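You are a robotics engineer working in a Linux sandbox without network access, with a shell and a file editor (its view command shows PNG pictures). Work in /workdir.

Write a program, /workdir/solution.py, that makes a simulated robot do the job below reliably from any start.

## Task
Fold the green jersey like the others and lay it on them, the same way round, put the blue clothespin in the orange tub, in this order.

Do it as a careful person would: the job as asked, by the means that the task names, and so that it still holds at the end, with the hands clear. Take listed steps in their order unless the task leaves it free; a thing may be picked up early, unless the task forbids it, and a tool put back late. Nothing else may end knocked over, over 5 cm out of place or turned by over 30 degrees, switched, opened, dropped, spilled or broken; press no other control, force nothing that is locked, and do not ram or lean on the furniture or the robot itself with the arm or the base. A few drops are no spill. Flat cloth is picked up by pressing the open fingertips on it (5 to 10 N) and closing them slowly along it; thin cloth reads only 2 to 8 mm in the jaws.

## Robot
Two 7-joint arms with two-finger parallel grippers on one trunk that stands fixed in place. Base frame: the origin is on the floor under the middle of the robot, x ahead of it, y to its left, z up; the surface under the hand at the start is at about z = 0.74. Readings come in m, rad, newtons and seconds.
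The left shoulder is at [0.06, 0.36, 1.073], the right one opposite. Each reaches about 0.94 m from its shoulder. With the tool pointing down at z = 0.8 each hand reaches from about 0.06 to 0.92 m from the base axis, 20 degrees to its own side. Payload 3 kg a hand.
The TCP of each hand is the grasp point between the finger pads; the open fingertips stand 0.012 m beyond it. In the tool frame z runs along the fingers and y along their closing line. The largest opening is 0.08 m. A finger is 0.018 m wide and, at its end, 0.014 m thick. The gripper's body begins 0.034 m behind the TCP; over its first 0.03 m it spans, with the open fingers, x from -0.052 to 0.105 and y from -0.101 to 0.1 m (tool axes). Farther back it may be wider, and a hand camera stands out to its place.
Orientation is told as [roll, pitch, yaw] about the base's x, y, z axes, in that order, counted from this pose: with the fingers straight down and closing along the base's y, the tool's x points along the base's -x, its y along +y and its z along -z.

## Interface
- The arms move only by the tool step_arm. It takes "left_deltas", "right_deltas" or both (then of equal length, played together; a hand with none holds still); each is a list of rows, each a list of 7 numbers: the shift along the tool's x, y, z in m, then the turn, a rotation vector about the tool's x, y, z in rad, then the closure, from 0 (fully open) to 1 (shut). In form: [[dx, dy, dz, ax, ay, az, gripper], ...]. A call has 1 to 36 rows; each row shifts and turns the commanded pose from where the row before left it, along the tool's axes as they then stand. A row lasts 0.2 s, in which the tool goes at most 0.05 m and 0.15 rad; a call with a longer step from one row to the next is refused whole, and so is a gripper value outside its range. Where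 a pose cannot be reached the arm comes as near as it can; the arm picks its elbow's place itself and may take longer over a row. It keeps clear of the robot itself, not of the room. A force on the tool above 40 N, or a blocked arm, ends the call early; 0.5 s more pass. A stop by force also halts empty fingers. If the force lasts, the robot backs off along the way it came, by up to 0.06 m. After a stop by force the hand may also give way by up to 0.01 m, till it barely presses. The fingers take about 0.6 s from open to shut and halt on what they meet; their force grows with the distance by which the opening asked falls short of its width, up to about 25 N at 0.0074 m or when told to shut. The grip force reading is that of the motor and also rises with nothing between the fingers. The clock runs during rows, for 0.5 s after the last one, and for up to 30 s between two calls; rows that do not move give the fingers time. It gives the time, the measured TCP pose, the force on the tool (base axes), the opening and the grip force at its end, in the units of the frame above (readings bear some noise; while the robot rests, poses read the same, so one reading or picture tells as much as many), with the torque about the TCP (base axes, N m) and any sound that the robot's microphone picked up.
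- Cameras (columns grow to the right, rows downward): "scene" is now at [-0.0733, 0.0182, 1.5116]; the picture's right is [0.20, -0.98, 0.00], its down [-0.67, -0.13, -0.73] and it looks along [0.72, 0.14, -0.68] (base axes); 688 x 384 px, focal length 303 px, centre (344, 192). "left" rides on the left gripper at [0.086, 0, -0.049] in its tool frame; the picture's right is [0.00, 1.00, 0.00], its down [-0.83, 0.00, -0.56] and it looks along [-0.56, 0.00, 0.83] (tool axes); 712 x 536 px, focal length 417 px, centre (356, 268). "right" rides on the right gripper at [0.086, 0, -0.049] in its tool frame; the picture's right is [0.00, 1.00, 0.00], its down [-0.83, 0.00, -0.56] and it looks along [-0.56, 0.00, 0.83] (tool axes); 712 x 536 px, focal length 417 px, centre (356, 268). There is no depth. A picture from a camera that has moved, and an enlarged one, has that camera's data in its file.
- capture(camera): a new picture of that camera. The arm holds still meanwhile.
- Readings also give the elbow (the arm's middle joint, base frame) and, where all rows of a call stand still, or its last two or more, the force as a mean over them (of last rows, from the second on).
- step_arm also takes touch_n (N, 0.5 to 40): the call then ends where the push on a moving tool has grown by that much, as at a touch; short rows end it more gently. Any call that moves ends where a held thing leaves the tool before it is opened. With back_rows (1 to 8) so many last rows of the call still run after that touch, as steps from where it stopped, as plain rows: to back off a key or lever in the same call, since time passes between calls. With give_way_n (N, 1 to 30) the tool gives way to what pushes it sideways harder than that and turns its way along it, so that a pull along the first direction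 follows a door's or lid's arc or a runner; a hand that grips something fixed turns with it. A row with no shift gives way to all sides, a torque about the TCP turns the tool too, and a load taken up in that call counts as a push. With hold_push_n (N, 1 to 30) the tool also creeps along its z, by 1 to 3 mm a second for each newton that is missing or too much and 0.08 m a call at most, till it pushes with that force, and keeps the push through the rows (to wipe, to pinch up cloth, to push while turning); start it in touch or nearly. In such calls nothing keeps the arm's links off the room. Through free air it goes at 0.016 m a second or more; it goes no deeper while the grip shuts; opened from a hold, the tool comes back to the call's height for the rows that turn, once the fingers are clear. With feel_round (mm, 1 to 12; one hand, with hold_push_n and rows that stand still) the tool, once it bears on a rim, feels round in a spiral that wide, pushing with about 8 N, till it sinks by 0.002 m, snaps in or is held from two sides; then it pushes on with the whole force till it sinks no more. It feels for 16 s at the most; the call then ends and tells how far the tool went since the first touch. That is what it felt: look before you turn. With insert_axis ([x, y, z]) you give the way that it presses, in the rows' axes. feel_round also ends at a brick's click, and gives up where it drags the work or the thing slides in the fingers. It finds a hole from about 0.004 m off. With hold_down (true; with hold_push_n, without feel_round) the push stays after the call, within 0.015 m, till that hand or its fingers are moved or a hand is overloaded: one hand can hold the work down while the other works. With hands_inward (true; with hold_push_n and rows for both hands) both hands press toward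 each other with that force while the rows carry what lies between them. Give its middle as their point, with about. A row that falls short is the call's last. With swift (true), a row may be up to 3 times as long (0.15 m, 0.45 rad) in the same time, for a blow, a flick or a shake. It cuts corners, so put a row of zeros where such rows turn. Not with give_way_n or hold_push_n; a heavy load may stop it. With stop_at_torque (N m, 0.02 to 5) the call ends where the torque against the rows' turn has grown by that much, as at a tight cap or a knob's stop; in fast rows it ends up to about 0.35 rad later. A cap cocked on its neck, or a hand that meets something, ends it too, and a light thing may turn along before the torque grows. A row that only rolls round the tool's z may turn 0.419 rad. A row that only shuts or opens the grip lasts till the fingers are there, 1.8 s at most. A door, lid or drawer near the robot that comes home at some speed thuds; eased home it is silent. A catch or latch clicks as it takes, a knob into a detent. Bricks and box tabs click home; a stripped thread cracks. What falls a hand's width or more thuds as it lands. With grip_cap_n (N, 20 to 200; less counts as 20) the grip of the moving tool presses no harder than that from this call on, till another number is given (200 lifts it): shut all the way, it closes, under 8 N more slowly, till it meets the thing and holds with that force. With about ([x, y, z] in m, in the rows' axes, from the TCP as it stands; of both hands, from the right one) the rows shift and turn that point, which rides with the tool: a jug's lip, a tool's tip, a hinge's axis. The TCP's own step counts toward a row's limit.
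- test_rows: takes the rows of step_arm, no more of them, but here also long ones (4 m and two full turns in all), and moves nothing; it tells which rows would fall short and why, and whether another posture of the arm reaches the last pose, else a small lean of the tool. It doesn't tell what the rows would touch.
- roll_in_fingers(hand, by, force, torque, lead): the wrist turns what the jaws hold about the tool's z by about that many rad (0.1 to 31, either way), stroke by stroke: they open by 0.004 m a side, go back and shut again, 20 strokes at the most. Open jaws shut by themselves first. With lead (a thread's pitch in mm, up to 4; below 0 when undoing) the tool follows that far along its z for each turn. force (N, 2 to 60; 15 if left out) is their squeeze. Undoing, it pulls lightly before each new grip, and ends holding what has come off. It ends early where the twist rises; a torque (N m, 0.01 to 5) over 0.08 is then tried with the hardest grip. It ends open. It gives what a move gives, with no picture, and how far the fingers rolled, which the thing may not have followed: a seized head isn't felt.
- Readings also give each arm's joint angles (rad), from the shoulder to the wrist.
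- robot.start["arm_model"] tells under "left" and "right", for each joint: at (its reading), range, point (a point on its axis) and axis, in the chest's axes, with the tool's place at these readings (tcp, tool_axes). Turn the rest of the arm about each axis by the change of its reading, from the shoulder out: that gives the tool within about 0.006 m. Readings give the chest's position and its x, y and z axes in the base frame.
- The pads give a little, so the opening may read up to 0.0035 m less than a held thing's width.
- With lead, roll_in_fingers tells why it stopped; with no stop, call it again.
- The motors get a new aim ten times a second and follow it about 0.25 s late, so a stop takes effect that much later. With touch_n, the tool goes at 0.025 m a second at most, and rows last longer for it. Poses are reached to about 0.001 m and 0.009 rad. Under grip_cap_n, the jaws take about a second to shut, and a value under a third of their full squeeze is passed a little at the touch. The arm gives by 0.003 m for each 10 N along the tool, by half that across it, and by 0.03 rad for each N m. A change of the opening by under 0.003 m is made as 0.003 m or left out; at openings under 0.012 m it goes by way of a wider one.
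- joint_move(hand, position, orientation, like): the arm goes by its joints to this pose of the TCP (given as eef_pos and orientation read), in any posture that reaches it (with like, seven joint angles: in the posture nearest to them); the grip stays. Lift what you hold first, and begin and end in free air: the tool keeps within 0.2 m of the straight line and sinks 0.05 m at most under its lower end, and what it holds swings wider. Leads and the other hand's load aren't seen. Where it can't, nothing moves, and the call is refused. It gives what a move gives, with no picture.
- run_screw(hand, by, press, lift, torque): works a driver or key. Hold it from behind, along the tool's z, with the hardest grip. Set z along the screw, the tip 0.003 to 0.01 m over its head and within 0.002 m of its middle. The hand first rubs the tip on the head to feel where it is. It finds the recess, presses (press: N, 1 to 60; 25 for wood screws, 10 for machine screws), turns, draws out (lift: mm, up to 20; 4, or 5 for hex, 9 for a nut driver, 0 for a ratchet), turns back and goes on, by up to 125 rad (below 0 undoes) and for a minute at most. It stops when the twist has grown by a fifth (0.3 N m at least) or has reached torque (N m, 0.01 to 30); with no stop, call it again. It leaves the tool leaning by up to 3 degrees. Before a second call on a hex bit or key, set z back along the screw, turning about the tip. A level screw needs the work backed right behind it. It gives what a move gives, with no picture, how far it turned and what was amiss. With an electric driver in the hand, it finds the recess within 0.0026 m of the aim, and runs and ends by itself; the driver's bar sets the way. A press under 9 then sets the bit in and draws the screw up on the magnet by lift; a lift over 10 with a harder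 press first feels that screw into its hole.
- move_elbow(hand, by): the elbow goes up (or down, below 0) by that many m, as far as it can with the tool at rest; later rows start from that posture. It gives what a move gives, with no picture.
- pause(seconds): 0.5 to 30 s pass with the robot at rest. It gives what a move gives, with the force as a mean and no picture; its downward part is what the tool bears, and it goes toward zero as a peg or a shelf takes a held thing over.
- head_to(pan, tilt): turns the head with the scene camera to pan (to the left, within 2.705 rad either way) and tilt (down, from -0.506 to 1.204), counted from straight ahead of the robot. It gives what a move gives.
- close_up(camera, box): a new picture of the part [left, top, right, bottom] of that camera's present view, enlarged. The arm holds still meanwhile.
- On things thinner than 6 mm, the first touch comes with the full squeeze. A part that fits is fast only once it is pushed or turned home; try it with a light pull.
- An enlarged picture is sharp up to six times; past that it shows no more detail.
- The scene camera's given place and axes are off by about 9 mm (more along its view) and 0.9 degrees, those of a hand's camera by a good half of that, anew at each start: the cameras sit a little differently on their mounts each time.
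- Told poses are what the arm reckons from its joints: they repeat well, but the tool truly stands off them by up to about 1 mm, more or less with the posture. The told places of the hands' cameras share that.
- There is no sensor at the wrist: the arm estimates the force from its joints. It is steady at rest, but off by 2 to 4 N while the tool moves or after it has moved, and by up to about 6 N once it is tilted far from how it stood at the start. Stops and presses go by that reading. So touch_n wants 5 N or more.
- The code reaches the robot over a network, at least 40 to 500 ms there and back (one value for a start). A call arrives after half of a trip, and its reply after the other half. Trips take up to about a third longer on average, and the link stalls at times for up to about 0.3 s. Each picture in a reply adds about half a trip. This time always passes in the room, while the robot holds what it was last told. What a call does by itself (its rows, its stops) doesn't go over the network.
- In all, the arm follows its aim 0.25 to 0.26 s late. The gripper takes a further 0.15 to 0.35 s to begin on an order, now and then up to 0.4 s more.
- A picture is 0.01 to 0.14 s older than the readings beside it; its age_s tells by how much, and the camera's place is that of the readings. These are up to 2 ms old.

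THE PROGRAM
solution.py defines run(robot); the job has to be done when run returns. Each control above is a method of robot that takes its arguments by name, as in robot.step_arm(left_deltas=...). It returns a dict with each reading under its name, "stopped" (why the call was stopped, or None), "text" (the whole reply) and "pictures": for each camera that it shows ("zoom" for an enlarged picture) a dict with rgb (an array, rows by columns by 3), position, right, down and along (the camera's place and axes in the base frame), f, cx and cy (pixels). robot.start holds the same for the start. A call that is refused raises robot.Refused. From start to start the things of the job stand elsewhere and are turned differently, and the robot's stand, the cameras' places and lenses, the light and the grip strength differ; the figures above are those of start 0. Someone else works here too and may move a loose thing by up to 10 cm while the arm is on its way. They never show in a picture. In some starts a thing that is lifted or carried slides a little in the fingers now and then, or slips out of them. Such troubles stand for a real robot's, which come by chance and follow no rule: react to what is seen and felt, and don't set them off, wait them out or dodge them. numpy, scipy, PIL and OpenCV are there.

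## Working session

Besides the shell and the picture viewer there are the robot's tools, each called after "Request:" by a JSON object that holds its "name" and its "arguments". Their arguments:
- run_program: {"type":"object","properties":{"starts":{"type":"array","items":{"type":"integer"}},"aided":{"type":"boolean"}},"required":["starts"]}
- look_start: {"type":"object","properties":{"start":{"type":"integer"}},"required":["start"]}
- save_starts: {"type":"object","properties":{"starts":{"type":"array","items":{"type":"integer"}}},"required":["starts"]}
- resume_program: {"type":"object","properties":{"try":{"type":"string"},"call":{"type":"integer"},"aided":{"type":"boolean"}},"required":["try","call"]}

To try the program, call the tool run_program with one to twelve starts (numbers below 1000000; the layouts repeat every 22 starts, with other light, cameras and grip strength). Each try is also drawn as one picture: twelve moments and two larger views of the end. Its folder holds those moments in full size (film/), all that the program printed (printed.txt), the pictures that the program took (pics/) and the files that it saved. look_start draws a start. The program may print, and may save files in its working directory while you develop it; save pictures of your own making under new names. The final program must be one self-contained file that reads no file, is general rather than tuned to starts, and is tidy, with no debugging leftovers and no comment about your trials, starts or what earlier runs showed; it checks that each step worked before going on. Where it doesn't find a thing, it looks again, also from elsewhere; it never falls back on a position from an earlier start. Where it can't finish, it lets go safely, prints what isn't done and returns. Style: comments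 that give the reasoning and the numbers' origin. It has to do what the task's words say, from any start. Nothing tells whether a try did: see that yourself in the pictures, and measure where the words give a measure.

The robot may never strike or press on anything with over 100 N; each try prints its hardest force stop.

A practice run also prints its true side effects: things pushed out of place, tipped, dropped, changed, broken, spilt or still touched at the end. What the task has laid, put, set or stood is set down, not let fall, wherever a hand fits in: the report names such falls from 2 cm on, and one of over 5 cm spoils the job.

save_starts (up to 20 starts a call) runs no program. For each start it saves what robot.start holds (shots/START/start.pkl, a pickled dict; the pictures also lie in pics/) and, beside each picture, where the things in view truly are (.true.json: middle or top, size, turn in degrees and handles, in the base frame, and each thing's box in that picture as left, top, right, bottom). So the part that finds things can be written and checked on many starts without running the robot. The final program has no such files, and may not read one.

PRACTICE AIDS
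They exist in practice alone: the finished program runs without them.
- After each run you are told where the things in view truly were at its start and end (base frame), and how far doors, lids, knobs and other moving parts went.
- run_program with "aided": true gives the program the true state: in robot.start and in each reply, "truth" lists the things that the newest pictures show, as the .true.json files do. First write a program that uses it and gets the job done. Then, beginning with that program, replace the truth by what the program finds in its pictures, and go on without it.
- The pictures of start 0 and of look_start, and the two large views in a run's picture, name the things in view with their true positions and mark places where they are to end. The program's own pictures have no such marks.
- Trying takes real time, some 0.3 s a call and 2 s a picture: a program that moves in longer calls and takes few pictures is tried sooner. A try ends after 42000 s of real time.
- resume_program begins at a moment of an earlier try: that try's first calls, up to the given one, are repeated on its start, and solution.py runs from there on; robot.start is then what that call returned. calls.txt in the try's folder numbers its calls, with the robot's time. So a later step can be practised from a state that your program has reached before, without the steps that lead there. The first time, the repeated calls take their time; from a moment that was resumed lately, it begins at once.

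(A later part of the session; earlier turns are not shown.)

```bash
cd /workdir; sed -n 1,480p src/b_job.py
```

```text
# ---------------------------------------------------------------------------- the job

# The small things: colour, size, top, and how they are gripped (height of the TCP, opening,
# least reading when held). The tub is taken by a long wall, above the pin that lies in it.
Kind = namedtuple('Kind', 'name colour size top grip_z opening least')
TUB = Kind('the orange tub', 'orange', TUB_SIZE, TUB_TOP, TUB_TOP - 0.002, 0.036, 0.0015)
PIN = Kind('the blue clothespin', 'blue', PIN_SIZE, PIN_TOP, TABLE + 0.016, 0.045, 0.008)

ATTEMPTS = 6
FLAT_LENGTH = COLLAR[1]
FOLD_WIDTH = 0.206                      # between the creases; it bulges to the others' 0.215 m
DIAGONAL = 0.46                         # a jersey that hangs shorter than this is tangled
GATHERED = 0.025                        # of the bundle's length, by jaws that close from 0.064 m
# At the same size the green jersey looks this much wider and longer than the red one, whose
# round edges and shaded sides do not count; and lying square on it, it looks shifted.
LOOKS_LARGER, LOOKS_SHIFTED = np.array([0.018, 0.012]), np.array([-0.004, 0.007])
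ACROSS = {'left': -90, 'right': 90}     # jaws close along x, with the cameras on the outside
HANG = np.array([0.66, 0.04, 1.48])     # the jersey, 0.56 m from tip to tip, hangs clear of all


class Job:
    def __init__(self, robot):
        self.robot, self.arms = robot, Arms(robot)
        self.pan = robot.start['head pan, tilt'][0]
        self.scene_error = np.zeros(2)  # of the scene camera, in parts of its focal length
        self.seen = {}                  # kind: where it was seen last
        self.tub_home = None            # set while the tub stands aside
        self.pile_home = None           # set while the pile is out of its place
        self.laid = None                # the green jersey in the pile's axes, once it lies there
        self.heap = self.pile = self.bundle = None
        self.front = self.ends = None   # x of the table's front edge; y of its right and left end
        self.hem = None                 # y at which the jersey's hem is laid
        self.attempt, self.width = 1, FOLD_WIDTH
        # numpy raises ValueError where a picture shows nothing of what is to be measured.
        self.troubles = Setback, robot.Refused, ValueError

    # ------------------------------------------------------------------------ finding things

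    def scene(self, box):
        picture = self.arms.picture('scene', box)
        picture['cx'] += picture['f'] * self.scene_error[0]
        picture['cy'] += picture['f'] * self.scene_error[1]
        return picture

    def overview(self, pan):
        self.robot.head_to(pan=float(pan), tilt=0.62)
        return self.scene([114, 62, 574, 322])

    def views(self):
        """Pictures of the whole table: from the head first, then from either hand."""
        self.arms.rest()
        for turn in (0, 0.4, -0.4):
            yield self.overview(self.pan + turn)
        for hand in HANDS:
            for y in (0.6, 0.2):
                yield self.arms.look(hand, np.array([0.7, y * SIDE[hand]]), ACROSS[hand])
            self.arms.rest([hand])

    def search(self, find, name, first=None):
        """What find makes of the first picture, or else of any other; and that picture."""
        for source in ([first] if first else [], self.views()):
            for picture in source:
                found = find(picture)
                if found is not None:
                    return found, picture
        raise Setback(f'{name} was not found')

    def finder(self, kind, near, within):
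        return lambda picture: find_thing(picture, kind.colour, kind.size, kind.top, near, within,
                                          self.pile)

    def locate_heap(self):
        def find(picture):
            found = outlines(footprint(picture, 'green', TABLE + 0.005, TABLE + 0.025))
            return found[0] if found and area(found[0]) > 0.01 else None
        self.heap = rectangle(self.search(find, 'the green jersey')[0])

    def side_view(self, folded):
        """A folded jersey from close by. It is always seen from its own right side, so the
        camera's error is the same for all of them and drops out when one is laid on another."""
        return self.arms.look('right', folded.origin, folded.yaw + 90)

    def locate_pile(self):
        for _ in range(3):
            picture = self.side_view(self.pile)
            pile = find_pile(picture)
            if pile is None:
                self.pile = self.search(find_pile, 'the pile')[0]
                continue
            moved, self.pile = distance(pile.origin, self.pile.origin), pile
            if moved < 0.04:
                return
        raise Setback('the pile was not seen clearly')

    def survey(self):
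        self.locate_heap()
        self.pan = np.arctan2(self.heap.origin[1], self.heap.origin[0] + 0.07)
        view = self.overview(self.pan)
        rough, seen_in = self.search(find_pile, 'the pile', view)
        self.pile = rough
        self.locate_pile()
        # The hand camera is the truer one, so the pile serves to set the scene camera right.
        error = (pixel(seen_in, [*rough.origin, PILE_TOP])
                 - pixel(seen_in, [*self.pile.origin, PILE_TOP])) / seen_in['f']
        if seen_in is view and np.linalg.norm(error) < 0.045:
            self.scene_error = error
            view['cx'] += view['f'] * error[0]
            view['cy'] += view['f'] * error[1]
        x, y = self.heap.origin[0], self.pile.origin[1]
        self.front = self.search(lambda picture: table_edge(picture, (x - 0.08, y + 0.15), 0, -1),
                                 "the table's front edge",
                                 self.arms.look('right', np.array([x - 0.15, y]), 90))[0]
        self.ends = [self.search(lambda picture: table_edge(
            picture, self.heap.origin + [0.1, 0.2 * way], 1, way), "the table's end", view)[0]
                     for way in (-1, 1)]
        for kind in (TUB, PIN):
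            self.seen[kind] = self.search(self.finder(kind, self.heap.origin, 0.7), kind.name,
                                          view)[0]
        # The hands reach equally well with the hem at y = -0.24. It moves right, as far as the
        # left hand allows, to leave the tub room on the table; and it keeps clear of the pile.
        self.hem = max(np.clip(self.ends[1] - 0.66, -0.34, -0.24),
                       self.pile.corners()[:, 1].max() + 0.025)
        self.arms.rest(['right'])

    # ------------------------------------------------------------------------ tub and pin

    @staticmethod
    def grip_on(kind, thing, hand):
        """Where and in which posture this hand grips the thing; None where it is too far."""
        spot = thing.origin
        if kind is TUB:
            walls = thing.world([[side * (TUB_SIZE[1] - TUB_WALL) / 2, 0] for side in (-1, 1)])
            spot = walls[np.argmin(distance(walls, SHOULDER[hand][:2]))]
        at = np.r_[spot, kind.grip_z]
        pose = reaching(hand, at, wrap(thing.yaw, bearing(hand, at), 180))
        if np.hypot(*pose[1:]) > 10:
            pose = gripping(hand, at, thing.yaw, 45) if kind is PIN else None
        return None if pose is None else (at, pose)

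    def hand_for(self, thing):
        return min(HANDS, key=lambda hand: distance(thing.origin, SHOULDER[hand][:2]))

    def inspect(self, kind, hand):
        """Looks at the thing from just above, till it lies where it was thought to lie."""
        for _ in range(4):
            guess = self.seen[kind]
            yaw = wrap(guess.yaw, bearing(hand, guess.origin), 180)
            picture = self.arms.look(hand, guess.origin, yaw, 0.2 if kind is TUB else 0.16)
            thing = self.finder(kind, guess.origin, 0.15)(picture)
            self.seen[kind] = thing or self.search(self.finder(kind, guess.origin, 0.4),
                                                   kind.name)[0]
            if thing and distance(thing.origin, guess.origin) < 0.02:
                return picture
        raise Setback(f'{kind.name} was not seen clearly')

    def take(self, kind, hand):
        """Grips the thing gently; gives the place of the grip."""
        for _ in range(3):
            self.inspect(kind, hand)
            grip = self.grip_on(kind, self.seen[kind], hand)
            if grip is None:
                raise Setback(f'{kind.name} is out of reach')
            at, pose = grip
            self.arms.move({hand: [To(at + [0, 0, 0.04], pose, kind.opening)]}, grip_cap_n=20)
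            if not self.arms.move({hand: [To(at, rows=4)]}, touch_n=10):
                self.arms.move({hand: [To(gap=0)]})
                if self.arms.gap(hand) > kind.least:
                    return at
            self.arms.release([hand], kind.opening)
        raise Setback(f'{kind.name} could not be gripped')

    def carry(self, kind, hand, goal):
        """Takes the thing and sets it down with its middle at the goal. It is carried just clear
        of the table, or of what lies in the way, so that a slip does no harm."""
        for _ in range(3):
            at = self.take(kind, hand)
            thing = self.seen[kind]
            way = polyline([thing.origin, goal])
            others = [(self.heap, HEAP_TOP), (self.pile, PILE_TOP + 0.03)]
            others += [(seen, other.top) for other, seen in self.seen.items() if other is not kind]
            lift = 0.006 + max([0] + [top - TABLE + 0.01 for other, top in others if other and
                                      other.clearance(way).min() < kind.size[0] / 2 + 0.025])
            end = at + [*(goal - thing.origin), 0]
            try:
                self.arms.move({hand: [To(at + [0, 0, lift], rows=2),
                                       To(end + [0, 0, lift], rows=2 + len(way) // 8),
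                                       To(end + [0, 0, min(lift, 0.018)])]})
                self.arms.move({hand: [To(end, rows=4)]}, touch_n=8)
            except Setback:
                self.seen[kind] = Frame(thing.origin + (self.arms.at(hand) - at)[:2], thing.yaw,
                                        thing.size)
                self.let_go()
                continue
            self.arms.release([hand], kind.opening)
            self.seen[kind] = Frame(goal, thing.yaw, thing.size)
            self.inspect(kind, hand)
            if distance(self.seen[kind].origin, goal) < 0.02:
                return
        raise Setback(f'{kind.name} could not be moved')

    def parking(self, kind):
        """A hand and a near place for a thing that is off the folding ground and off the way to
        the pile; None if it lies clear already."""
        thing = self.seen[kind]
        reach = np.ptp(thing.corners(), axis=0) / 2
        way = cKDTree(polyline([(self.front + 0.2, self.hem), self.pile.origin]))

        def room(spots):
            along = spots[:, 1] - self.hem
            beside = np.maximum(-0.1 - along, along - FLAT_LENGTH - 0.04)
            return np.min([beside, way.query(spots)[0] - 0.18, self.heap.clearance(spots) - 0.1],
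                          axis=0) - reach[1]

        if room(thing.origin[None])[0] > 0.03:
            return None
        spots = np.mgrid[self.front + reach[0] + 0.025:0.86:0.02,
                         self.ends[0] + 0.045:self.ends[1] - 0.045:0.005].reshape(2, -1).T
        free = room(spots) > 0
        for other, seen in self.seen.items():
            if other is not kind:       # with room for the open fingers beside either
                free &= seen.clearance(spots) > kind.size[0] / 2 + 0.04
        cost = distance(spots, thing.origin) - 3 * np.minimum(room(spots), 0.06)
        if kind is TUB:                 # at the front, to leave the pin a place behind it
            cost += 2 * spots[:, 0]
        for spot in spots[free][np.argsort(cost[free])]:
            for hand in sorted(HANDS, key=lambda hand: distance(spot, SHOULDER[hand][:2])):
                grip = distance(spot, SHOULDER[hand][:2]) < 0.78 and self.grip_on(kind, thing, hand)
                if grip and in_reach(hand, grip[0] + [*(spot - thing.origin), 0], grip[1]):
                    return hand, spot
        raise Setback(f'there is no room to put {kind.name} aside')

    def clear_table(self):
        """The jersey needs more room than there is between the pile and the tub."""
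        for kind in (TUB, PIN):
            plan = self.parking(kind)
            if plan:
                self.inspect(kind, plan[0])
                plan = self.parking(kind)
            if plan:
                if kind is TUB:
                    self.tub_home = plan[0], self.seen[TUB].origin
                self.carry(kind, *plan)
        self.arms.rest()
        for hand in HANDS:      # cloth wants the full grip again
            self.arms.move({hand: [To(self.arms.at(hand) + [0, 0, 0.005])]}, grip_cap_n=200)

    def return_tub(self):
        if self.tub_home:
            if self.heap:
                self.locate_heap()
                require(self.heap.clearance(self.tub_home[1]) > 0.07, 'the jersey lies there')
            self.carry(TUB, *self.tub_home)
            self.tub_home = None

    def pin_into_tub(self):
        hand = self.hand_for(Frame((self.seen[TUB].origin + self.seen[PIN].origin) / 2, 0))
        for _ in range(3):
            # The pin goes lengthwise into the half of the tub that the other pin leaves free.
            picture = self.inspect(TUB, hand)
            tub = self.seen[TUB]
            if self.pin_is_in(picture):
                return
            yellow = tub.local(places(footprint(picture, 'yellow', PIN_TOP)))
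            yellow = yellow[np.all(abs(yellow) < np.array(TUB_SIZE[::-1]) / 2 - TUB_WALL, axis=1)]
            spot = tub.world([-0.011 * np.sign(yellow[:, 0].mean()) if len(yellow) else 0, 0])
            at = self.take(PIN, hand)
            pose = posture(wrap(tub.yaw, bearing(hand, spot), 180))
            over, floor = TUB_TOP + 0.035, PIN.grip_z + 0.004
            try:
                self.arms.move({hand: [To([*at[:2], over], rows=2), To([*spot, over], pose, rows=6),
                                       To([*spot, TUB_TOP + 0.022], rows=2)]})
                self.arms.move({hand: [To([*spot, floor], rows=8)]}, touch_n=5)
                if self.arms.at(hand)[2] > floor + 0.016:
                    raise Setback('the pin came down on the rim')
                self.arms.release([hand], self.arms.gap(hand) + 0.008)
            except Setback:
                if self.arms.holds(hand):
                    self.arms.move({hand: [To([*spot, over]), To([*at[:2], over]), To(at, rows=4)]})
                self.let_go()
        if not self.pin_is_in(self.inspect(TUB, hand)):
            raise Setback('the clothespin did not go into the tub')

    def pin_is_in(self, picture):
        blue = self.seen[TUB].local(places(footprint(picture, 'blue', PIN_TOP)))
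        inside = np.all(abs(blue) < np.array(TUB_SIZE[::-1]) / 2 - TUB_WALL / 2, axis=1)
        return inside.sum() * CELL ** 2 > 0.3 * np.prod(PIN_SIZE)

    def let_go(self):
        """Lowers what the hands still hold till it touches, opens them, and lifts them."""
        high, low = {}, {}
        for hand in filter(self.arms.holds, HANDS):
            x, y, z = self.arms.at(hand)
            x = max(x, self.front + 0.05)
            pose = reaching(hand, [x, y, TABLE], self.arms.pose(hand)[0])
            high[hand] = [To([x, y, z + 0.01]), To([x, y, min(z + 0.01, 0.86)], pose)]
            low[hand] = [To([x, y, TABLE + 0.016])]
        if high:
            with suppress(Setback, self.robot.Refused):
                self.arms.move(high)
                self.arms.move(low, touch_n=6)
        for hand in HANDS:
            with suppress(Setback, self.robot.Refused):
                self.arms.release([hand], 0.045)
                self.arms.part()

    # ------------------------------------------------------------------------ unfolding

    def cloth(self, pictures, z=TABLE + 0.005):
        """The jersey's outline and print. Of two pictures, each serves for its own end."""
        mask = footprint(pictures[0], 'green', z)
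        if len(pictures) == 2:
            middle = (pictures[0]['position'][1] + pictures[1]['position'][1]) / 2
            column = int((MAP_CORNER[1] - middle) / CELL)
            mask[:, column:] = footprint(pictures[1], 'green', z)[:, column:]
        found = outlines(mask)
        if not found or area(found[0]) < 0.01:
            raise Setback('the jersey is not where it should be')
        return found[0], lettering(mask, found[0])

    def pictures_from(self, x, y, apart, yaws):
        ways = {}
        for hand in HANDS:
            at = [x, y + apart * SIDE[hand], 1.05]
            ways[hand] = [To(at, reaching(hand, at, yaws[hand]), OPEN)]
        self.arms.move(ways)
        return [self.arms.picture(hand) for hand in HANDS]

    def from_above(self, x, z=TABLE + 0.005):
        return self.cloth(self.pictures_from(x, self.hem + 0.235, 0.24, ACROSS), z)

    def align_cameras(self):
        """The hand cameras disagree by up to 0.02 m on the table, which would skew the folds. So
        each one looks at the flat jersey from two sides."""
        y = self.hem + 0.235
        pictures = (self.pictures_from(0.69, y, 0.24, ACROSS)
                    + self.pictures_from(self.front + 0.09, y, 0.17, dict.fromkeys(HANDS, 0)))
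        self.arms.camera_errors = camera_errors(list(zip(2 * HANDS, pictures)), self.front)

    def take_tip(self):
        """The left hand pinches the jersey's leftmost tip. Where that is too far for it, the
        right hand draws the tip nearer first."""
        tip = self.heap.origin + [0, np.ptp(self.heap.corners()[:, 1]) / 2]
        hand = None
        for _ in range(6):
            last, hand = hand, 'left' if distance(tip, SHOULDER['left'][:2]) < 0.84 else 'right'
            if last not in (None, hand):
                self.arms.rest([last])
            yaw = -70 if hand == 'left' else -90
            outline = self.cloth([self.arms.look(hand, tip - [0, 0.02], yaw, 0.24)])[0]
            near = np.min([distance(outline, SHOULDER[either][:2]) for either in HANDS], axis=0)
            outline = outline[(outline[:, 0] > self.front + 0.03) & (near < 0.84)]
            require(len(outline), 'the jersey is out of reach')
            guess, tip = tip, outline[outline[:, 1] > outline[:, 1].max() - 0.003].mean(axis=0)
            if distance(tip, guess) > 0.04:
                continue
            inward = angle(outline[distance(outline, tip) < 0.05].mean(axis=0) - tip)
            spot = tip + 0.017 * heading(inward)
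            pose = gripping(hand, [*spot, TABLE + 0.011], inward, 75)
            if pose is None:
                continue
            self.arms.pinch({hand: (spot, pose)}, spot + heading(inward), 0.045, 0.001)
            if hand == 'left':
                return
            tip = np.array([min(spot[0], 0.7), spot[1] + 0.2])
            self.arms.move({hand: [To([*spot, 0.78]), To([*tip, 0.79], rows=6), To([*tip, 0.76])]})
            self.arms.release([hand])
        raise Setback('no tip of the jersey could be taken')

    def lowest_corner(self, upper, lower):
        """The lowest point of the hanging jersey, and how broad that corner looks to the lower
        hand. This hand's camera tells its height and its x; the scene camera tells its y."""
        hold = self.arms.at(upper)

        def lowest(picture, axis, level):
            mask = cv2.morphologyEx(np.uint8(coloured(picture, 'green')), cv2.MORPH_OPEN,
                                    np.ones((3, 3)))
            # Deep shade splits the jersey's patch, and the room has greenish specks of its own.
            labels = cv2.connectedComponents(cv2.dilate(mask, np.ones((15, 15))))[1]
            sizes = np.bincount(labels.ravel(), mask.ravel())
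            jersey = mask & (sizes > 0.2 * sizes.max())[labels]
            points = sight(picture, np.argwhere(jersey)[:, ::-1], axis, level)
            points = points[distance(points[:, :2], hold[:2]) < 0.15]
            require(len(points) > 300, 'the jersey does not hang from the hand')
            z = np.sort(points[:, 2])[10]
            tip = points[points[:, 2] < z + 0.02, :2]
            x, y = tip.mean(axis=0)
            # An edge that hangs level is taken at the end that is nearer to the lower hand.
            y += SIDE[lower] * max(0, np.max(SIDE[lower] * (tip[:, 1] - y)) - 0.025)
            return np.array([x, y, z]), np.ptp(tip[:, 0])

        side = self.arms.picture(lower)
        x, _, z = lowest(side, 1, hold[1])[0]
        column, row = np.int32(pixel(self.arms.picture('scene'), [*hold[:2], z + 0.06])).tolist()
        behind = self.scene([column - 70, max(row - 40, 0), column + 70, row + 70])
        return lowest(side, 1, lowest(behind, 0, x)[0][1])

    def catch_corner(self, upper, lower):
        """The upper hand holds the jersey up, and the lower one takes the corner that hangs
        lowest. Gives the length of cloth between them. Right mirrors left."""
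        side, (x, y, z) = SIDE[upper], self.arms.at(upper)
        top, level = HANG * [1, side, 1], posture(90 * side, 75)
        self.arms.move({
            upper: [To([x, y, max(z, 0.85)]),
                    To([0.66, (y + top[1]) / 2, max(z, 1.1)], posture(-75 * side, 10, -40 * side)),
                    To(top, posture(-82 * side, 50, -40 * side))],
            lower: [To(), To([0.58, -0.40 * side, 1.14], posture(35 * side, 15, 90 * side)),
                    To([0.66, -0.26 * side, 1.04], level, 0.065)]})
        tip, breadth = self.lowest_corner(upper, lower)
        along, yaw = tool_axes(level)[:, 2], -82
        for again in range(3):
            # Jaws that close within the cloth's plane catch one layer or roll the front against
            # the back, which leaves pleats. Seen square on, a corner is 0.04 m broad or more.
            if again or breadth > 0.045:
                yaw -= 36
                self.arms.move({upper: [To(pose=posture(yaw * side, 50, -40 * side), rows=8),
                                        To(rows=4)]})
                tip = self.lowest_corner(upper, lower)[0]
            require(tip[2] > 0.85, 'the jersey hangs too low')
            # The pads close 0.02 m above the very tip, with the cloth well between them.
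            self.arms.move({lower: [To(tip + [0, 0, 0.02] - 0.092 * along, rows=3)]})
            at = self.lowest_corner(upper, lower)[0] + [0, 0, 0.02] + 0.008 * along
            require(at[2] > 0.87, 'the jersey hangs too low')
            self.arms.move({lower: [To(at, rows=3), To(gap=0)]})
            both_layers = self.arms.gap(lower) > 0.0021
            if self.arms.holds(lower) and (both_layers or again == 2):
                return distance(self.arms.at(upper), self.arms.at(lower))
            self.arms.move({lower: [To(gap=0.065), To(at - 0.14 * along, rows=3)]})
        raise Setback('the hanging corner could not be caught')

    def take_diagonal(self, trusted):
        """Gets a cuff into the left hand and the far hem corner into the right one; gives the
        length between them.

        They are each other's lowest corner. After a setback the first hold may be any point of a
        jersey that is still folded, so the hands then take turns till each has caught it anew.
        """
        self.robot.head_to(pan=0.0, tilt=0.6)
        upper, lower = HANDS if self.arms.holds('left') else HANDS[::-1]
        for _ in range(7):
            length = self.catch_corner(upper, lower)
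            if trusted and lower == 'right' and length > DIAGONAL:
                return length
            ys = {hand: SIDE[hand] * max(length / 2 - 0.03, 0.1) for hand in HANDS}
            self.arms.move(self.sweep(ys, ACROSS, [(0.64, 1.33, 8)]))
            self.arms.release([upper], 0.045, above=0.03)
            self.arms.rest([upper])
            upper, lower, trusted = lower, upper, lower == 'left'
        raise Setback('the jersey did not come undone')

    def sweep(self, ys, yaws, path):
        """Both hands, each at its own y, follow one path of (x, z, rows)."""
        ways = {hand: [] for hand in HANDS}
        for x, z, rows in path:
            for hand in HANDS:
                pose = reaching(hand, [x, ys[hand], z], yaws[hand])
                at = [x, ys[hand], max(z, TABLE + 0.012 + body_depth(pose))]
                ways[hand].append(To(at, pose, rows=rows))
        return ways

    def lay_away(self, ys, yaws, far):
        """Lowers the hanging jersey in front of the table and draws it over the front edge, which
        smooths it; the side that faced the robot comes to lie on top."""
        near = self.front - 0.05
        self.arms.move(self.sweep(ys, yaws, [(near, 1.0, 4), (near + 0.09, 0.88, 4),
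                                             (far - 0.1, 0.80, 6), (far, 0.768, 4)]))
        self.arms.release(HANDS)

    def lay_diagonal(self, length):
        """Held by a cuff and the far hem corner, the jersey hangs doubled along that diagonal.
        Laid toward the robot it shows its collar and the other sleeve; gives that outline."""
        middle, near = np.clip(-0.04, self.hem + 0.235, self.hem + 0.27), self.front - 0.05
        ys = {hand: middle + SIDE[hand] * (length - 0.025) / 2 for hand in HANDS}
        slack = {hand: ys[hand] - 0.03 * SIDE[hand] for hand in HANDS}
        self.arms.move(self.sweep(slack, ACROSS, [(0.72, 1.14, 1)]))
        # The diagonal sags by 0.07 m. It stays above the table's top, and the left hand puts its
        # end well onto the table: cloth that hangs over the edge would draw the rest after it.
        low, end = TABLE + 0.095, [self.front + 0.12, ys['left'] - 0.04]
        self.arms.move(self.sweep(ys, ACROSS, [(0.72, 1.14, 2), (near + 0.36, 1.07, 4),
```

```bash
cd /workdir; sed -n 480,975p src/b_job.py
```

```text
        self.arms.move(self.sweep(ys, ACROSS, [(0.72, 1.14, 2), (near + 0.36, 1.07, 4),
                                               (near + 0.16, 0.87, 7), (near, low, 5)]))
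        self.arms.move({'left': [To([self.front + 0.02, ys['left'] - 0.01, low], rows=2),
                                 To([*end, 0.785], rows=3), To(gap=0.03), To([*end, 0.86], rows=2),
                                 To([0.69, middle + 0.24, 1.05], posture(-90), OPEN)]})
        with suppress(Setback):
            return self.cloth([self.arms.picture('left')])[0]
        return None

    def show_shoulder(self):
        """From any heap to the jersey laid along its diagonal; gives its frame and outline."""
        self.take_tip()
        for again in range(3):
            outline = self.lay_diagonal(self.take_diagonal(self.attempt == 1 and not again))
            if outline is None:
                continue
            jersey = by_sleeve(outline, self.front)
            if jersey and distance(jersey.world(HEM_CORNER), self.arms.at('right')[:2]) < 0.15:
                return jersey, outline
            require(not by_sleeve(outline * [1, -1], self.front),
                    'cuff and hem corner are in the wrong hands')
        raise Setback('the shoulder was not found')

    def spread(self):
        """Lays the jersey flat, held up by a shoulder and the hem corner below it."""
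        jersey, outline = self.show_shoulder()
        # The left hand takes the shoulder as far from the collar as it reaches.
        for aim in jersey.world(np.linspace(SHOULDER_HOLD, COLLAR, 9)[:-2]):
            spot = outline[np.argmin(distance(outline, aim))] - 0.018 * heading(jersey.yaw)
            pose = gripping('left', [*spot, TABLE + 0.011], jersey.yaw, 90)
            if pose is not None:
                break
        require(pose is not None, 'the shoulder is out of reach')
        pose[0] = wrap(pose[0], -130, 180)      # with the camera away from the other hand
        self.arms.pinch({'left': (spot, pose)}, jersey.origin)
        # The hand turns along with the jersey, so that the cloth is not twisted in its hold.
        self.hold_up({'left': np.clip(pose[0] + 90 - jersey.yaw, -125, -90), 'right': 90}, spot)

    def hold_up(self, yaws, spot):
        ys = {'left': self.hem + 0.40, 'right': self.hem + 0.015}
        ways = self.sweep(ys, yaws, [(self.front - 0.04, 1.2, 6), (self.front - 0.04, 1.2, 2)])
        ways['left'][0] = ways['left'][0]._replace(at=np.add(ways['left'][0].at, [0, -0.04, 0]))
        over = [0.62, ys['left'] - 0.085, 1.0]
        self.arms.move({
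            'left': [To([*spot, 0.83], rows=2), To(over, reaching('left', over, yaws['left']))]
                    + ways['left'],
            'right': [To(), To([0.58, ys['right'] - 0.01, 1.0], posture(90))] + ways['right']})
        self.lay_away(ys, yaws, max(0.845, self.front + 0.31))

    def flat_jersey(self):
        """The frame of the jersey (origin in the middle of the hem) lying flat, print up; and its
        outline in that frame."""
        near_side = [mirrored(p) for p in (COLLAR, SEAM, CUFF_TOP, CUFF_LOW, ARMPIT, HEM_CORNER)]
        shape = polyline([SEAM, COLLAR, NECK, *near_side, HEM_CORNER, ARMPIT])
        for _ in range(5):
            outline, white = self.from_above(0.69)
            far, hem = outline[:, 0].max(), outline[:, 1].min()
            jersey, share = match(shape, outline, [Frame((far - 0.18, hem), 90)], self.front)
            if abs(outline[:, 1].max() - hem - FLAT_LENGTH) > 0.08:
                break
            if not self.arms.camera_errors:
                if share < 0.4:
                    break
                self.align_cameras()
                continue
            if share > 0.72 and len(white) > 500:
                return jersey, jersey.local(outline)
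            # Print down, not smooth, or with a side folded in: it is turned over by its near
            # side, and whatever lies beyond that falls open while it hangs.
            if share < 0.6:
                jersey = Frame((crossings(outline, 1, hem + 0.03)[0] + HEM_CORNER[0], hem), 90)
            uv = jersey.local(outline)
            at_hem, at_shoulder = (crossings(uv, 1, v)[0] + 0.02 for v in (0.03, 0.41))
            u = max(at_hem, self.front + 0.036 - jersey.origin[0])
            self.turn_over(jersey, uv, {'left': max(u, at_shoulder, -0.155), 'right': u},
                           max(0.845, self.front + 0.31))
        raise Setback('the jersey did not come to lie flat')

    # ------------------------------------------------------------------------ folding

    def turn_over(self, jersey, uv, u, far):
        """Pinches both ends of a lengthwise line, lifts, and lays the jersey down turned over. The
        strip on the near side of that line hangs down behind and ends folded on top."""
        low, high = crossings(uv, 0, u['right'])[0], crossings(uv, 0, u['left'])[1]
        require(high - low > 0.35, 'the jersey does not lie spread out')
        spots = {'left': jersey.world((u['left'], high - 0.022)),
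                 'right': jersey.world((u['right'], low + 0.021))}
        spots = self.arms.pinch({hand: (spots[hand], posture(ACROSS[hand] + jersey.yaw - 90))
                                 for hand in HANDS}, jersey.world((u['right'], 0.24)))
        ys = {'right': self.hem + 0.02, 'left': self.hem + 0.02 + distance(*spots.values())}
        ways = self.sweep(ys, ACROSS, [(self.front - 0.01, 1.0, 5), (self.front - 0.04, 1.16, 4)])
        self.arms.move({hand: [To([*(spots[hand] - [0.02, 0]), 0.83], rows=3)] + ways[hand]
                        for hand in HANDS})
        self.lay_away(ys, ACROSS, far)

    def fold_far_side(self):
        jersey, uv = self.flat_jersey()
        # The crease is measured from the collar and from the near side, which lies smoothest. It
        # forms 0.01 m inside the left hand's hold.
        hem = crossings(uv, 1, 0.03)[0] + HEM_CORNER[0] - self.width / 2
        collar = collar_offset(uv, 0.015) + 0.015
        u = {'left': collar - 0.01 - self.width / 2, 'right': np.clip(hem, -0.125, -0.075)}
        self.turn_over(jersey, uv, u, max(0.86, self.front + 0.32))

    def folded_length(self, outline, sides):
        """A frame along one or both long edges of a lengthwise fold, with its origin on the hem;
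        and the outline in that frame."""
        rough = Frame((outline[:, 0].mean(), outline[:, 1].min()), 90)
        slope, offset = np.mean([edge_line(rough.local(outline), side, 0.05, 0.41)
                                 for side in sides], axis=0)
        frame = Frame(rough.world((offset, 0)), 90 - np.degrees(slope))
        uv = frame.local(outline)
        left, right = crossings(uv, 1, 0.08)
        hem = np.median([crossings(uv, 0, u)[0] for u in np.linspace(left, right, 13)[2:-2]])
        frame.origin = frame.world((0, hem))
        return frame, frame.local(outline)

    def fold_near_side(self):
        crease, uv = self.folded_length(self.from_above(0.69)[0], [1])
        flaws = [collar_offset(uv, -self.width / 2), uv[:, 1].max() - FLAT_LENGTH,
                 crossings(uv, 1, 0.04)[0] + self.width / 2 + HEM_CORNER[0]]
        require(np.abs(flaws).max() < 0.03, 'the first side fold is crooked')
        # The second crease mirrors the first about the collar, as far as the width allows.
        self.width -= np.clip(2 * flaws[0], -0.012, 0.006)
        corner = uv[np.argmin(uv.sum(axis=1))]
        u = max(uv[:, 0].min() + 0.022, self.front + 0.028 - crease.world((0, 0.33))[0])
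        sleeve = np.array([u, np.mean(crossings(uv[uv[:, 1] > 0.2], 0, u))])
        holds = {'left': sleeve, 'right': corner + [0.014, 0.018]}
        spots = {hand: (crease.world(holds[hand]), posture(ACROSS[hand] + crease.yaw - 90))
                 for hand in HANDS}
        spots = self.arms.pinch(spots, crease.world((0, 0.3)))
        # Closing from 0.04 m, the jaws gather half of that from the jersey's side.
        holds = {hand: crease.local(spots[hand]) + [0.02, 0] for hand in HANDS}
        # The jersey is drawn toward the robot first, so that both hands can reach its far side;
        # and to the right, if the pile allows it and the right hand would not reach the collar.
        x = self.front + 0.012 + self.width
        beside = polyline(self.pile.corners()[[0, 1, 2, 3, 0]])
        free = np.max(beside[beside[:, 0] < x + 0.03, 1], initial=-1) + 0.025
        drawn = Frame((x, min(crease.origin[1], max(free, -0.15))), 90)
        ways = {}
        for hand, (u, v) in holds.items():
            radius = -self.width - u
            way = [To([*crease.world((u - 0.03, v)), 0.77], rows=2),
                   To([*drawn.world((u, v)), 0.772], posture(ACROSS[hand]), rows=6)]
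            for turn in np.radians([40, 75, 105, 135]):
                place = drawn.world((-self.width - radius * np.cos(turn), v))
                way.append(To([*place, 0.757 + max(0.025, 0.8 * radius * np.sin(turn))], rows=2))
            # The bend takes up a little cloth, and the sleeve ends on top of the other one.
            short, z = (0.004, 0.772) if hand == 'left' else (0.008, 0.765)
            ways[hand] = way + [To([*drawn.world((radius - self.width - short, v)), z], rows=2)]
        self.arms.move(ways)
        cuff, corner = (self.arms.at(hand)[:2] for hand in HANDS)
        self.arms.release(HANDS, onward=(0.035, 0))
        # The fingertips just clear the layers there: 0.021 m under the cuff, 0.015 m at the hem.
        self.arms.wipe({'left': (cuff - [0.055, 0], cuff + [0.045, 0], TABLE + 0.033),
                        'right': (corner - [0.025, 0], corner + [0.045, 0], TABLE + 0.030)}, 0)

    def strip(self):
        """The frame of the jersey folded lengthwise, and its outline in that frame."""
        outline = self.from_above(self.front + 0.13, TABLE + 0.008)[0]
        strip, uv = self.folded_length(outline, [-1, 1])
        flaws = [np.ptp(crossings(uv, 1, v)) - self.width for v in (0.03, 0.24, 0.42)]
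        flaws += [collar_offset(uv, 0), uv[:, 1].max() - FLAT_LENGTH]
        require(np.abs(flaws).max() < 0.03, 'the second side fold is crooked')
        return strip, uv

    def take_shoulders(self, strip, uv):
        """Pinches both corners of the collar end. The hands are close together here: the right
        one comes in low from the robot's side and always stays under the left arm."""
        near, far = crossings(uv, 1, 0.41)
        spots = {hand: strip.world((u, crossings(uv, 0, u)[1] - 0.018))
                 for hand, u in (('left', far - 0.019), ('right', near + 0.019))}
        for toward in strip.yaw - 90 + np.arange(15, 50, 5):
            poses = {'left': posture(strip.yaw - 270), 'right': posture(toward + 180, 36, toward)}
            if in_reach('right', [*spots['right'], TABLE + 0.012], poses['right']):
                break
        x, y = spots['right']
        self.arms.move({'left': [To([*spots['left'], 0.98], poses['left'], 0.04)],
                        'right': [To([x, -0.15, 0.93], posture(175), 0.04)]})
        self.arms.move({'right': [To([x - 0.01, y - 0.15, 0.80], posture(180, 30, -10)),
                                  To([x, y, 0.782], poses['right'])]})
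        for again in range(3):      # a corner that slips out at the first lift is taken anew
            grips = {hand: (spots[hand] - 0.008 * again * strip.axes[1], poses[hand])
                     for hand in HANDS if not self.arms.holds(hand)}
            spots.update(self.arms.pinch(grips, strip.world((0, 0.3)), least=0.0018, thick=0.001,
                                         above=0.025))
            with suppress(Setback):
                self.arms.move({hand: [To([*spots[hand] - 0.008 * strip.axes[1], 0.82], rows=4)]
                                for hand in HANDS})
                return {hand: strip.local(spots[hand]) for hand in HANDS}, poses
            self.arms.move({hand: [To([*spots[hand], 0.775], rows=3)] for hand in HANDS})
            if all(map(self.arms.holds, HANDS)):
                break
        raise Setback('the shoulders could not be lifted')

    def fold_in_half(self):
        strip, uv = self.strip()
        holds, poses = self.take_shoulders(strip, uv)
        held, length = np.mean([v for _, v in holds.values()]), uv[:, 1].max()

        def through(path, aside=0.0):
            ways = {hand: [] for hand in HANDS}
            for v, z, rows in path:
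                for hand, (u, own) in holds.items():
                    at = [*strip.world((u + aside, v + own - held)), z]
                    pose = posture(strip.yaw + 90, 36 + 6 * (z > 0.9), -10)
                    if hand == 'left':
                        pose = reaching(hand, at, poses[hand][0])
                    elif v > held - 0.05:
                        pose = poses[hand]
                    ways[hand].append(To(at, pose, rows=rows))
            self.arms.move(ways)

        # Lifting the collar end by 0.2 m draws the hem 0.1 m after it. It is drawn on till the
        # left hand reaches its far corner with little lean: to y = -0.10, and farther if the table
        # stands farther off than 0.51 m.
        pull = max(0.0, self.front - 0.61 - strip.origin[1] - 0.10)
        hem = 0.10 + pull
        through([(held, 0.95, 5), (held + pull, 0.95, 1 + int(pull / 0.025)),
                 (hem + length / 2, 0.935, 5), (hem + 0.15, 0.905, 4)])
        aside, hem = self.hem_under_hands(strip, hem)
        aside -= np.mean([u for u, _ in holds.values()])
        end = hem + length - held + 0.012
        through([(end + 0.05, 0.85, 4), (end + 0.012, 0.80, 3), (end, 0.775, 3)], aside)
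        # The right hand leaves first, for the left one has to lean over its place as it wipes.
        wipe = -0.055 * heading(strip.yaw)
        self.arms.release(['right'], onward=wipe, above=0.008)
        at = self.arms.at('right')
        self.arms.move({'right': [To(at + [-0.035, -0.025, 0.008]),
                                  To(at + [-0.04, -0.11, 0.04], posture(175, 22, -40))]})
        self.arms.release(['left'], onward=wipe, pose=reaching(
            'left', self.arms.at('left') + [*wipe, 0], poses['left'][0]))
        x, y = strip.world((aside, hem + length / 4))
        self.arms.move({'right': [To([x - 0.03, y - 0.3, 1.0], posture(150))],
                        'left': [To([self.arms.at('left')[0], y + 0.05, 0.98])]})
        self.arms.rest(['left'])
        return Frame((x, y), strip.yaw - 180)

    def hem_under_hands(self, strip, expected):
        """The middle of the hem, which wanders sideways as it is drawn along."""
        mask = footprint(self.arms.picture('right'), 'green', TABLE + 0.006)
        uv = strip.local(places(mask))
        uv = uv[(abs(uv[:, 0]) < 0.15) & (abs(uv[:, 1] - expected) < 0.08)]
        require(len(uv) > 200, 'the hem is not under the hands')
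        hem = np.median([crossings(uv, 0, u)[0] for u in np.linspace(-0.06, 0.05, 11)])
        edges = np.median([crossings(uv, 1, hem + v) for v in (0.015, 0.025, 0.035)], axis=0)
        return edges.mean(), hem

    # ------------------------------------------------------------------------ onto the pile

    def folded(self, guess, z):
        """The rectangle of the folded jersey, with v toward its collar; and its outline."""
        outline = self.cloth([self.side_view(guess)], z)[0]
        return squared(outline, guess.yaw), outline

    def check_fold(self, bundle, outline):
        """The task's measures; the picture's own error is about 0.003 m."""
        self.insist(abs(bundle.size - self.pile.size - LOOKS_LARGER).max() < 0.025,
                    'the jersey is not folded to the size of the others')
        self.insist(bundle.clearance(outline).max() < 0.018, 'a part of the jersey sticks out')
        self.insist(max(distance(outline, corner).min() for corner in bundle.corners()) < 0.042,
                    'the folded jersey is not square')

    def insist(self, condition, complaint):
        """A flaw is a reason to begin again. In the last attempt it is only reported."""
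        if self.attempt == ATTEMPTS and not condition:
            print(f'Not done neatly: {complaint}.')
        else:
            require(condition, complaint)

    def drag_pile(self, goal, top):
        """Slides the pile under the open fingertips. They grip it better than the table does,
        so with 15 N it follows them, turns included."""
        pile, turn = self.pile, np.clip(wrap(goal.yaw - self.pile.yaw), -70, 70)
        goal = Frame(goal.origin, pile.yaw + turn, pile.size)
        far = max(pile, goal, key=lambda end: distance(end.origin, SHOULDER['right'][:2]))
        toward = bearing('right', far.origin)
        beyond = distance(far.origin, SHOULDER['right'][:2]) - 0.77
        spot = far.origin - np.clip(beyond, 0, 0.06) * heading(toward)
        tilt = np.hypot(*reaching('right', [*spot, PILE_TOP], toward)[1:])
        way = []
        rows = 4 + int((distance(pile.origin, goal.origin) + 0.002 * abs(turn)) / 0.016)
        for part in (1 - np.cos(np.linspace(0, np.pi, rows))) / 2:      # no jerk at either end
            frame = Frame(pile.origin + part * (goal.origin - pile.origin), pile.yaw + part * turn)
            way.append((frame.world(far.local(spot)),
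                        posture(wrap(frame.yaw - far.yaw) + toward, tilt)))
        xy, pose = way[0]
        self.arms.move({'right': [To([*xy, top + 0.1], pose, OPEN),
                                  To([*xy, top + tip_depth(pose) + 0.015], rows=3),
                                  To([*xy, top + tip_depth(pose) + 0.006], rows=3)]})
        z = self.arms.press('right', 15)
        self.arms.move({'right': [To([*xy, z], pose) for xy, pose in way[1:]]})
        self.pile = goal
        self.arms.release(['right'], OPEN)

    def fetch_pile(self, bundle):
        """Brings the pile next to the bundle, and turns its collar end toward the left hand."""
        goal = Frame((self.front + 0.10, min(-0.25, bundle.corners()[:, 1].min() - 0.19)), 25)
        self.locate_pile()
        for _ in range(3):
            before = self.pile
            self.pile_home = self.pile_home or before
            self.drag_pile(goal, PILE_TOP)
            self.locate_pile()
            if self.pile.is_near(goal, 0.02, 10):
                return
        raise Setback('the pile could not be drawn near')

    def return_pile(self):
        """Slides the pile back. Where the green jersey hides it, that shows how far it came."""
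        for _ in range(3 if self.pile_home else 0):
            home, pile = self.pile_home, self.pile
            if self.laid:
                # Under the soft jersey the pile lags by 4 % of the way and 12 % of the turn.
                self.drag_pile(Frame(home.origin + 0.04 * (home.origin - pile.origin),
                                     home.yaw + 0.12 * wrap(home.yaw - pile.yaw)), PILE_TOP + 0.021)
                expected = Frame(home.origin, home.yaw + self.laid.yaw)
                seen = self.folded(expected, PILE_TOP + 0.012)[0]
                turn = Frame((0, 0), seen.yaw - self.laid.yaw)
                self.pile = Frame(seen.origin - turn.world(self.laid.origin), turn.yaw, pile.size)
            else:
                self.drag_pile(home, PILE_TOP)
                self.locate_pile()
            # The task allows 0.05 m and 30 degrees, and every slide shifts the jersey a little.
            if self.pile.is_near(home, 0.035, 20):
                self.pile_home = None
                self.arms.rest(['right'])
                break
        require(not self.pile_home, 'the pile did not go back to its place')

    def take_bundle(self, bundle, uv):
        """Scoops up both corners of the collar end; held there, no flap can fall open. The outer
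        fingers come down beyond the hem, or it would stay behind."""
        holds = {}
        for hand in HANDS:
            u = -SIDE[hand] * (bundle.size[0] / 2 - 0.024)
            holds[hand] = bundle.world((u, crossings(uv, 0, u)[1] - 0.027))
        # Where the left hand has to lean, it also turns, and the right one leans as far as the
        # table's edge lets it; so their wrists stay apart.
        for tilt in range(0, 37, 3):
            toward = bundle.yaw + 90 - min(2 * tilt, 30)
            left = posture(toward - 180, tilt, toward)
            if in_reach('left', [*holds['left'], TABLE], left):
                break
        x, y = holds['right']
        steep = 38 if tilt > 3 and x < self.front + 0.075 else 30
        poses = {'left': left, 'right': posture(bundle.yaw + 90, steep)}
        self.arms.move({'left': [To([*holds['left'], 0.98], left, 0.064)],
                        'right': [To([x, y - 0.25, 0.93], posture(0), 0.064)]})
        self.arms.move({'right': [To([x - 0.01, y - 0.1, 0.87], poses['right']), To([x, y, 0.82])]})
        self.arms.pinch({hand: (holds[hand], poses[hand]) for hand in HANDS},
                        opening=0.064, least=0.005, thick=0.002, above=0.035)
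        return {hand: bundle.local(holds[hand]) for hand in HANDS}, left[0], steep

    def lay_on_pile(self, bundle, outline):
        """Lifts the bundle till it hangs, swings it round, and lays it down crease first."""
        holds, left_yaw, steep = self.take_bundle(bundle, bundle.local(outline))
        # The cloth hangs a little off the leaning jaws' middles, so the aim is set against that.
        pile = Frame(self.pile.world((-0.005, 0.006)), self.pile.yaw, self.pile.size)
        gaps = {hand: self.arms.gap(hand) for hand in HANDS}
        held, turn = np.mean([v for _, v in holds.values()]), wrap(pile.yaw - bundle.yaw)
        hang = bundle.size[1] / 2 + held - GATHERED

        def through(path):
            """Each step: the middle between the holds, the share of the turn, height and rows.
            The hands lean so that their wrists and forearms stay apart."""
            ways = {hand: [] for hand in HANDS}
            for xy, part, z, rows in path:
                frame = Frame(xy, bundle.yaw + part * turn)
                for hand in HANDS:
                    taut = 0.004 * SIDE[hand] * part    # or the collar would sag into pleats
                    at = np.r_[frame.world(holds[hand] - [taut, held]), z]
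                    pose = posture(frame.yaw + 90, steep + part * (30 - steep))
                    if hand == 'left':      # with reach to spare for wiping out the tab
                        pose = reaching(hand, at + [*0.05 * frame.axes[1], 0],
                                        left_yaw + part * turn, 24 * part)
                    ways[hand].append(To(at, pose, rows=rows))
            self.arms.move(ways)

        top = PILE_TOP + hang + 0.035
        start, end = bundle.world((0, held - 0.03)), pile.world((0, -bundle.size[1] / 2))
        through([(bundle.world((0, held - 0.005)), 0, 0.80, 3),
                 (bundle.world((0, held - 0.018)), 0, 0.91, 4), (start, 0.25, top, 5)])
        require(all(self.arms.gap(hand) > 0.65 * gaps[hand] for hand in HANDS),
                'a part of the bundle slid out of the jaws')
        through([(start + part * (end - start), 0.25 + 0.75 * part, top, 4)
                 for part in (0.25, 0.5, 0.75, 1)])
        through([(pile.world((0, held - GATHERED - back)), 1, PILE_TOP + height, rows)
                 for back, height, rows in
                 [(hang, hang + 0.015, 3), (hang - 0.025, hang - 0.015, 3), (0.09, 0.115, 4),
                  (0.04, 0.075, 3), (0.012, 0.045, 3), (0.0, 0.03, 2)]])
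        self.arms.release(HANDS, 0.04, 0.05 * pile.axes[1])
        self.arms.rest(['left'])
        start, end = pile.world([(0, 0.005), (0, pile.size[1] / 2 + 0.012)])
        self.arms.wipe({'right': (start, end, PILE_TOP + 0.039)}, OPEN, posture(pile.yaw))

    def check_on_pile(self):
        laid, outline = self.folded(self.pile, PILE_TOP + 0.012)
        self.check_fold(laid, outline)
        sides = np.array([[-1, 0], [1, 0], [0, -1], [0, 1]]) * laid.size / 2
        edges = self.pile.local(laid.world(sides)) - LOOKS_SHIFTED
        off = abs(edges).max(axis=1) - np.repeat(self.pile.size + LOOKS_LARGER, 2) / 2
        self.insist(abs(off).max() < 0.023 and abs(wrap(laid.yaw - self.pile.yaw)) < 12,
                    'the folded jersey lies askew')
        self.laid = Frame(self.pile.local(laid.origin), wrap(laid.yaw - self.pile.yaw))

    def take_collar(self):
        """Pinches up the collar end of the folded jersey, on the pile or else on the table."""
        for folded, z in ((self.pile, PILE_TOP), (self.bundle, TABLE)):
            green = places(footprint(self.side_view(folded), 'green', z + 0.005))
            green = green[np.all(abs(folded.local(green)) < folded.size / 2 - 0.025, axis=1)]
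            if len(green) > 100:
                spot = green[np.argmin(distance(green, folded.world((0.05, 0.09))))]
                pose = reaching('right', [*spot, z], bearing('right', spot))
                self.arms.pinch({'right': (spot, pose)}, least=0.001, thick=z - TABLE + 0.003,
                                above=0.08)
                return

    def lay_aside(self):
        """After a setback, hangs the jersey from one hand and lays it out toward the left, clear
        of the front edge and the pile. The left hand then takes the tip that this hand held,
        which also mends a start with cuff and hem corner in the wrong hands."""
        holder = next(filter(self.arms.holds, HANDS), None)
        free = [hand for hand in HANDS if hand != holder]
        self.arms.move({hand: [To(gap=0.045)] for hand in free})
        self.arms.part()
        self.arms.rest(free)
        if self.bundle and not holder:
            self.take_collar()
        self.bundle = None
        for hand in filter(self.arms.holds, HANDS):
            beside = max(self.hem, *self.pile.corners()[:, 1]) + 0.08
            first = np.array([self.front + 0.15, max(beside, -0.08) if hand == 'left' else beside])
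            last = np.array([self.front + 0.12, min(self.hem + 0.42, 0.22)])
            x, y, z = self.arms.at(hand)
            way = [To([x, y, max(z, 0.95)], rows=4)]
            for xy, z in ((first, 1.33), ((first + last) / 2, 0.95), (last, 0.785)):
                way.append(To([*xy, z], reaching(hand, [*xy, z], ACROSS[hand]), rows=9))
            self.arms.move({hand: way})
            self.arms.release([hand])

    def fold_and_lay(self):
        creased = False     # the jersey lies folded lengthwise; hung by a tip it would stay so
        for self.attempt in range(1, ATTEMPTS + 1):
            try:
                if self.attempt > 1:
                    self.return_pile()
                    self.locate_heap()
                if not creased:
                    self.spread()
                creased, self.width = False, FOLD_WIDTH
                self.fold_far_side()
                creased = True
                self.fold_near_side()
                self.bundle, outline = self.folded(self.fold_in_half(), TABLE + 0.010)
                creased = False
                self.check_fold(self.bundle, outline)
                self.fetch_pile(self.bundle)
                self.lay_on_pile(self.bundle, outline)
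                self.check_on_pile()
                self.heap = None
                return
            except self.troubles as trouble:
                print(f'Attempt {self.attempt} at the fold: {trouble}.')
                if any(self.arms.at(hand)[2] > 0.84 for hand in filter(self.arms.holds, HANDS)):
                    creased = False
                if not creased:
                    with suppress(*self.troubles):
                        self.lay_aside()
                self.let_go()
        raise Setback('the jersey did not come out neat')


def run(robot):
    job = Job(robot)

    def done(name, step):
        try:
            step()
            return True
        except job.troubles as trouble:
            print(f'Not done: {name} ({trouble}).')
            job.let_go()
            return False

    folded = (done('find the things', job.survey) and done('make room', job.clear_table)
              and done('fold the jersey and lay it on the pile', job.fold_and_lay))
    done('put the pile back', job.return_pile)
    done('put the tub back', job.return_tub)
    if folded:
        done('put the clothespin in the tub', job.pin_into_tub)
    else:
        print('Not done: the jersey, and the clothespin, which comes after it.')
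    done('clear the hands', job.arms.rest)
```

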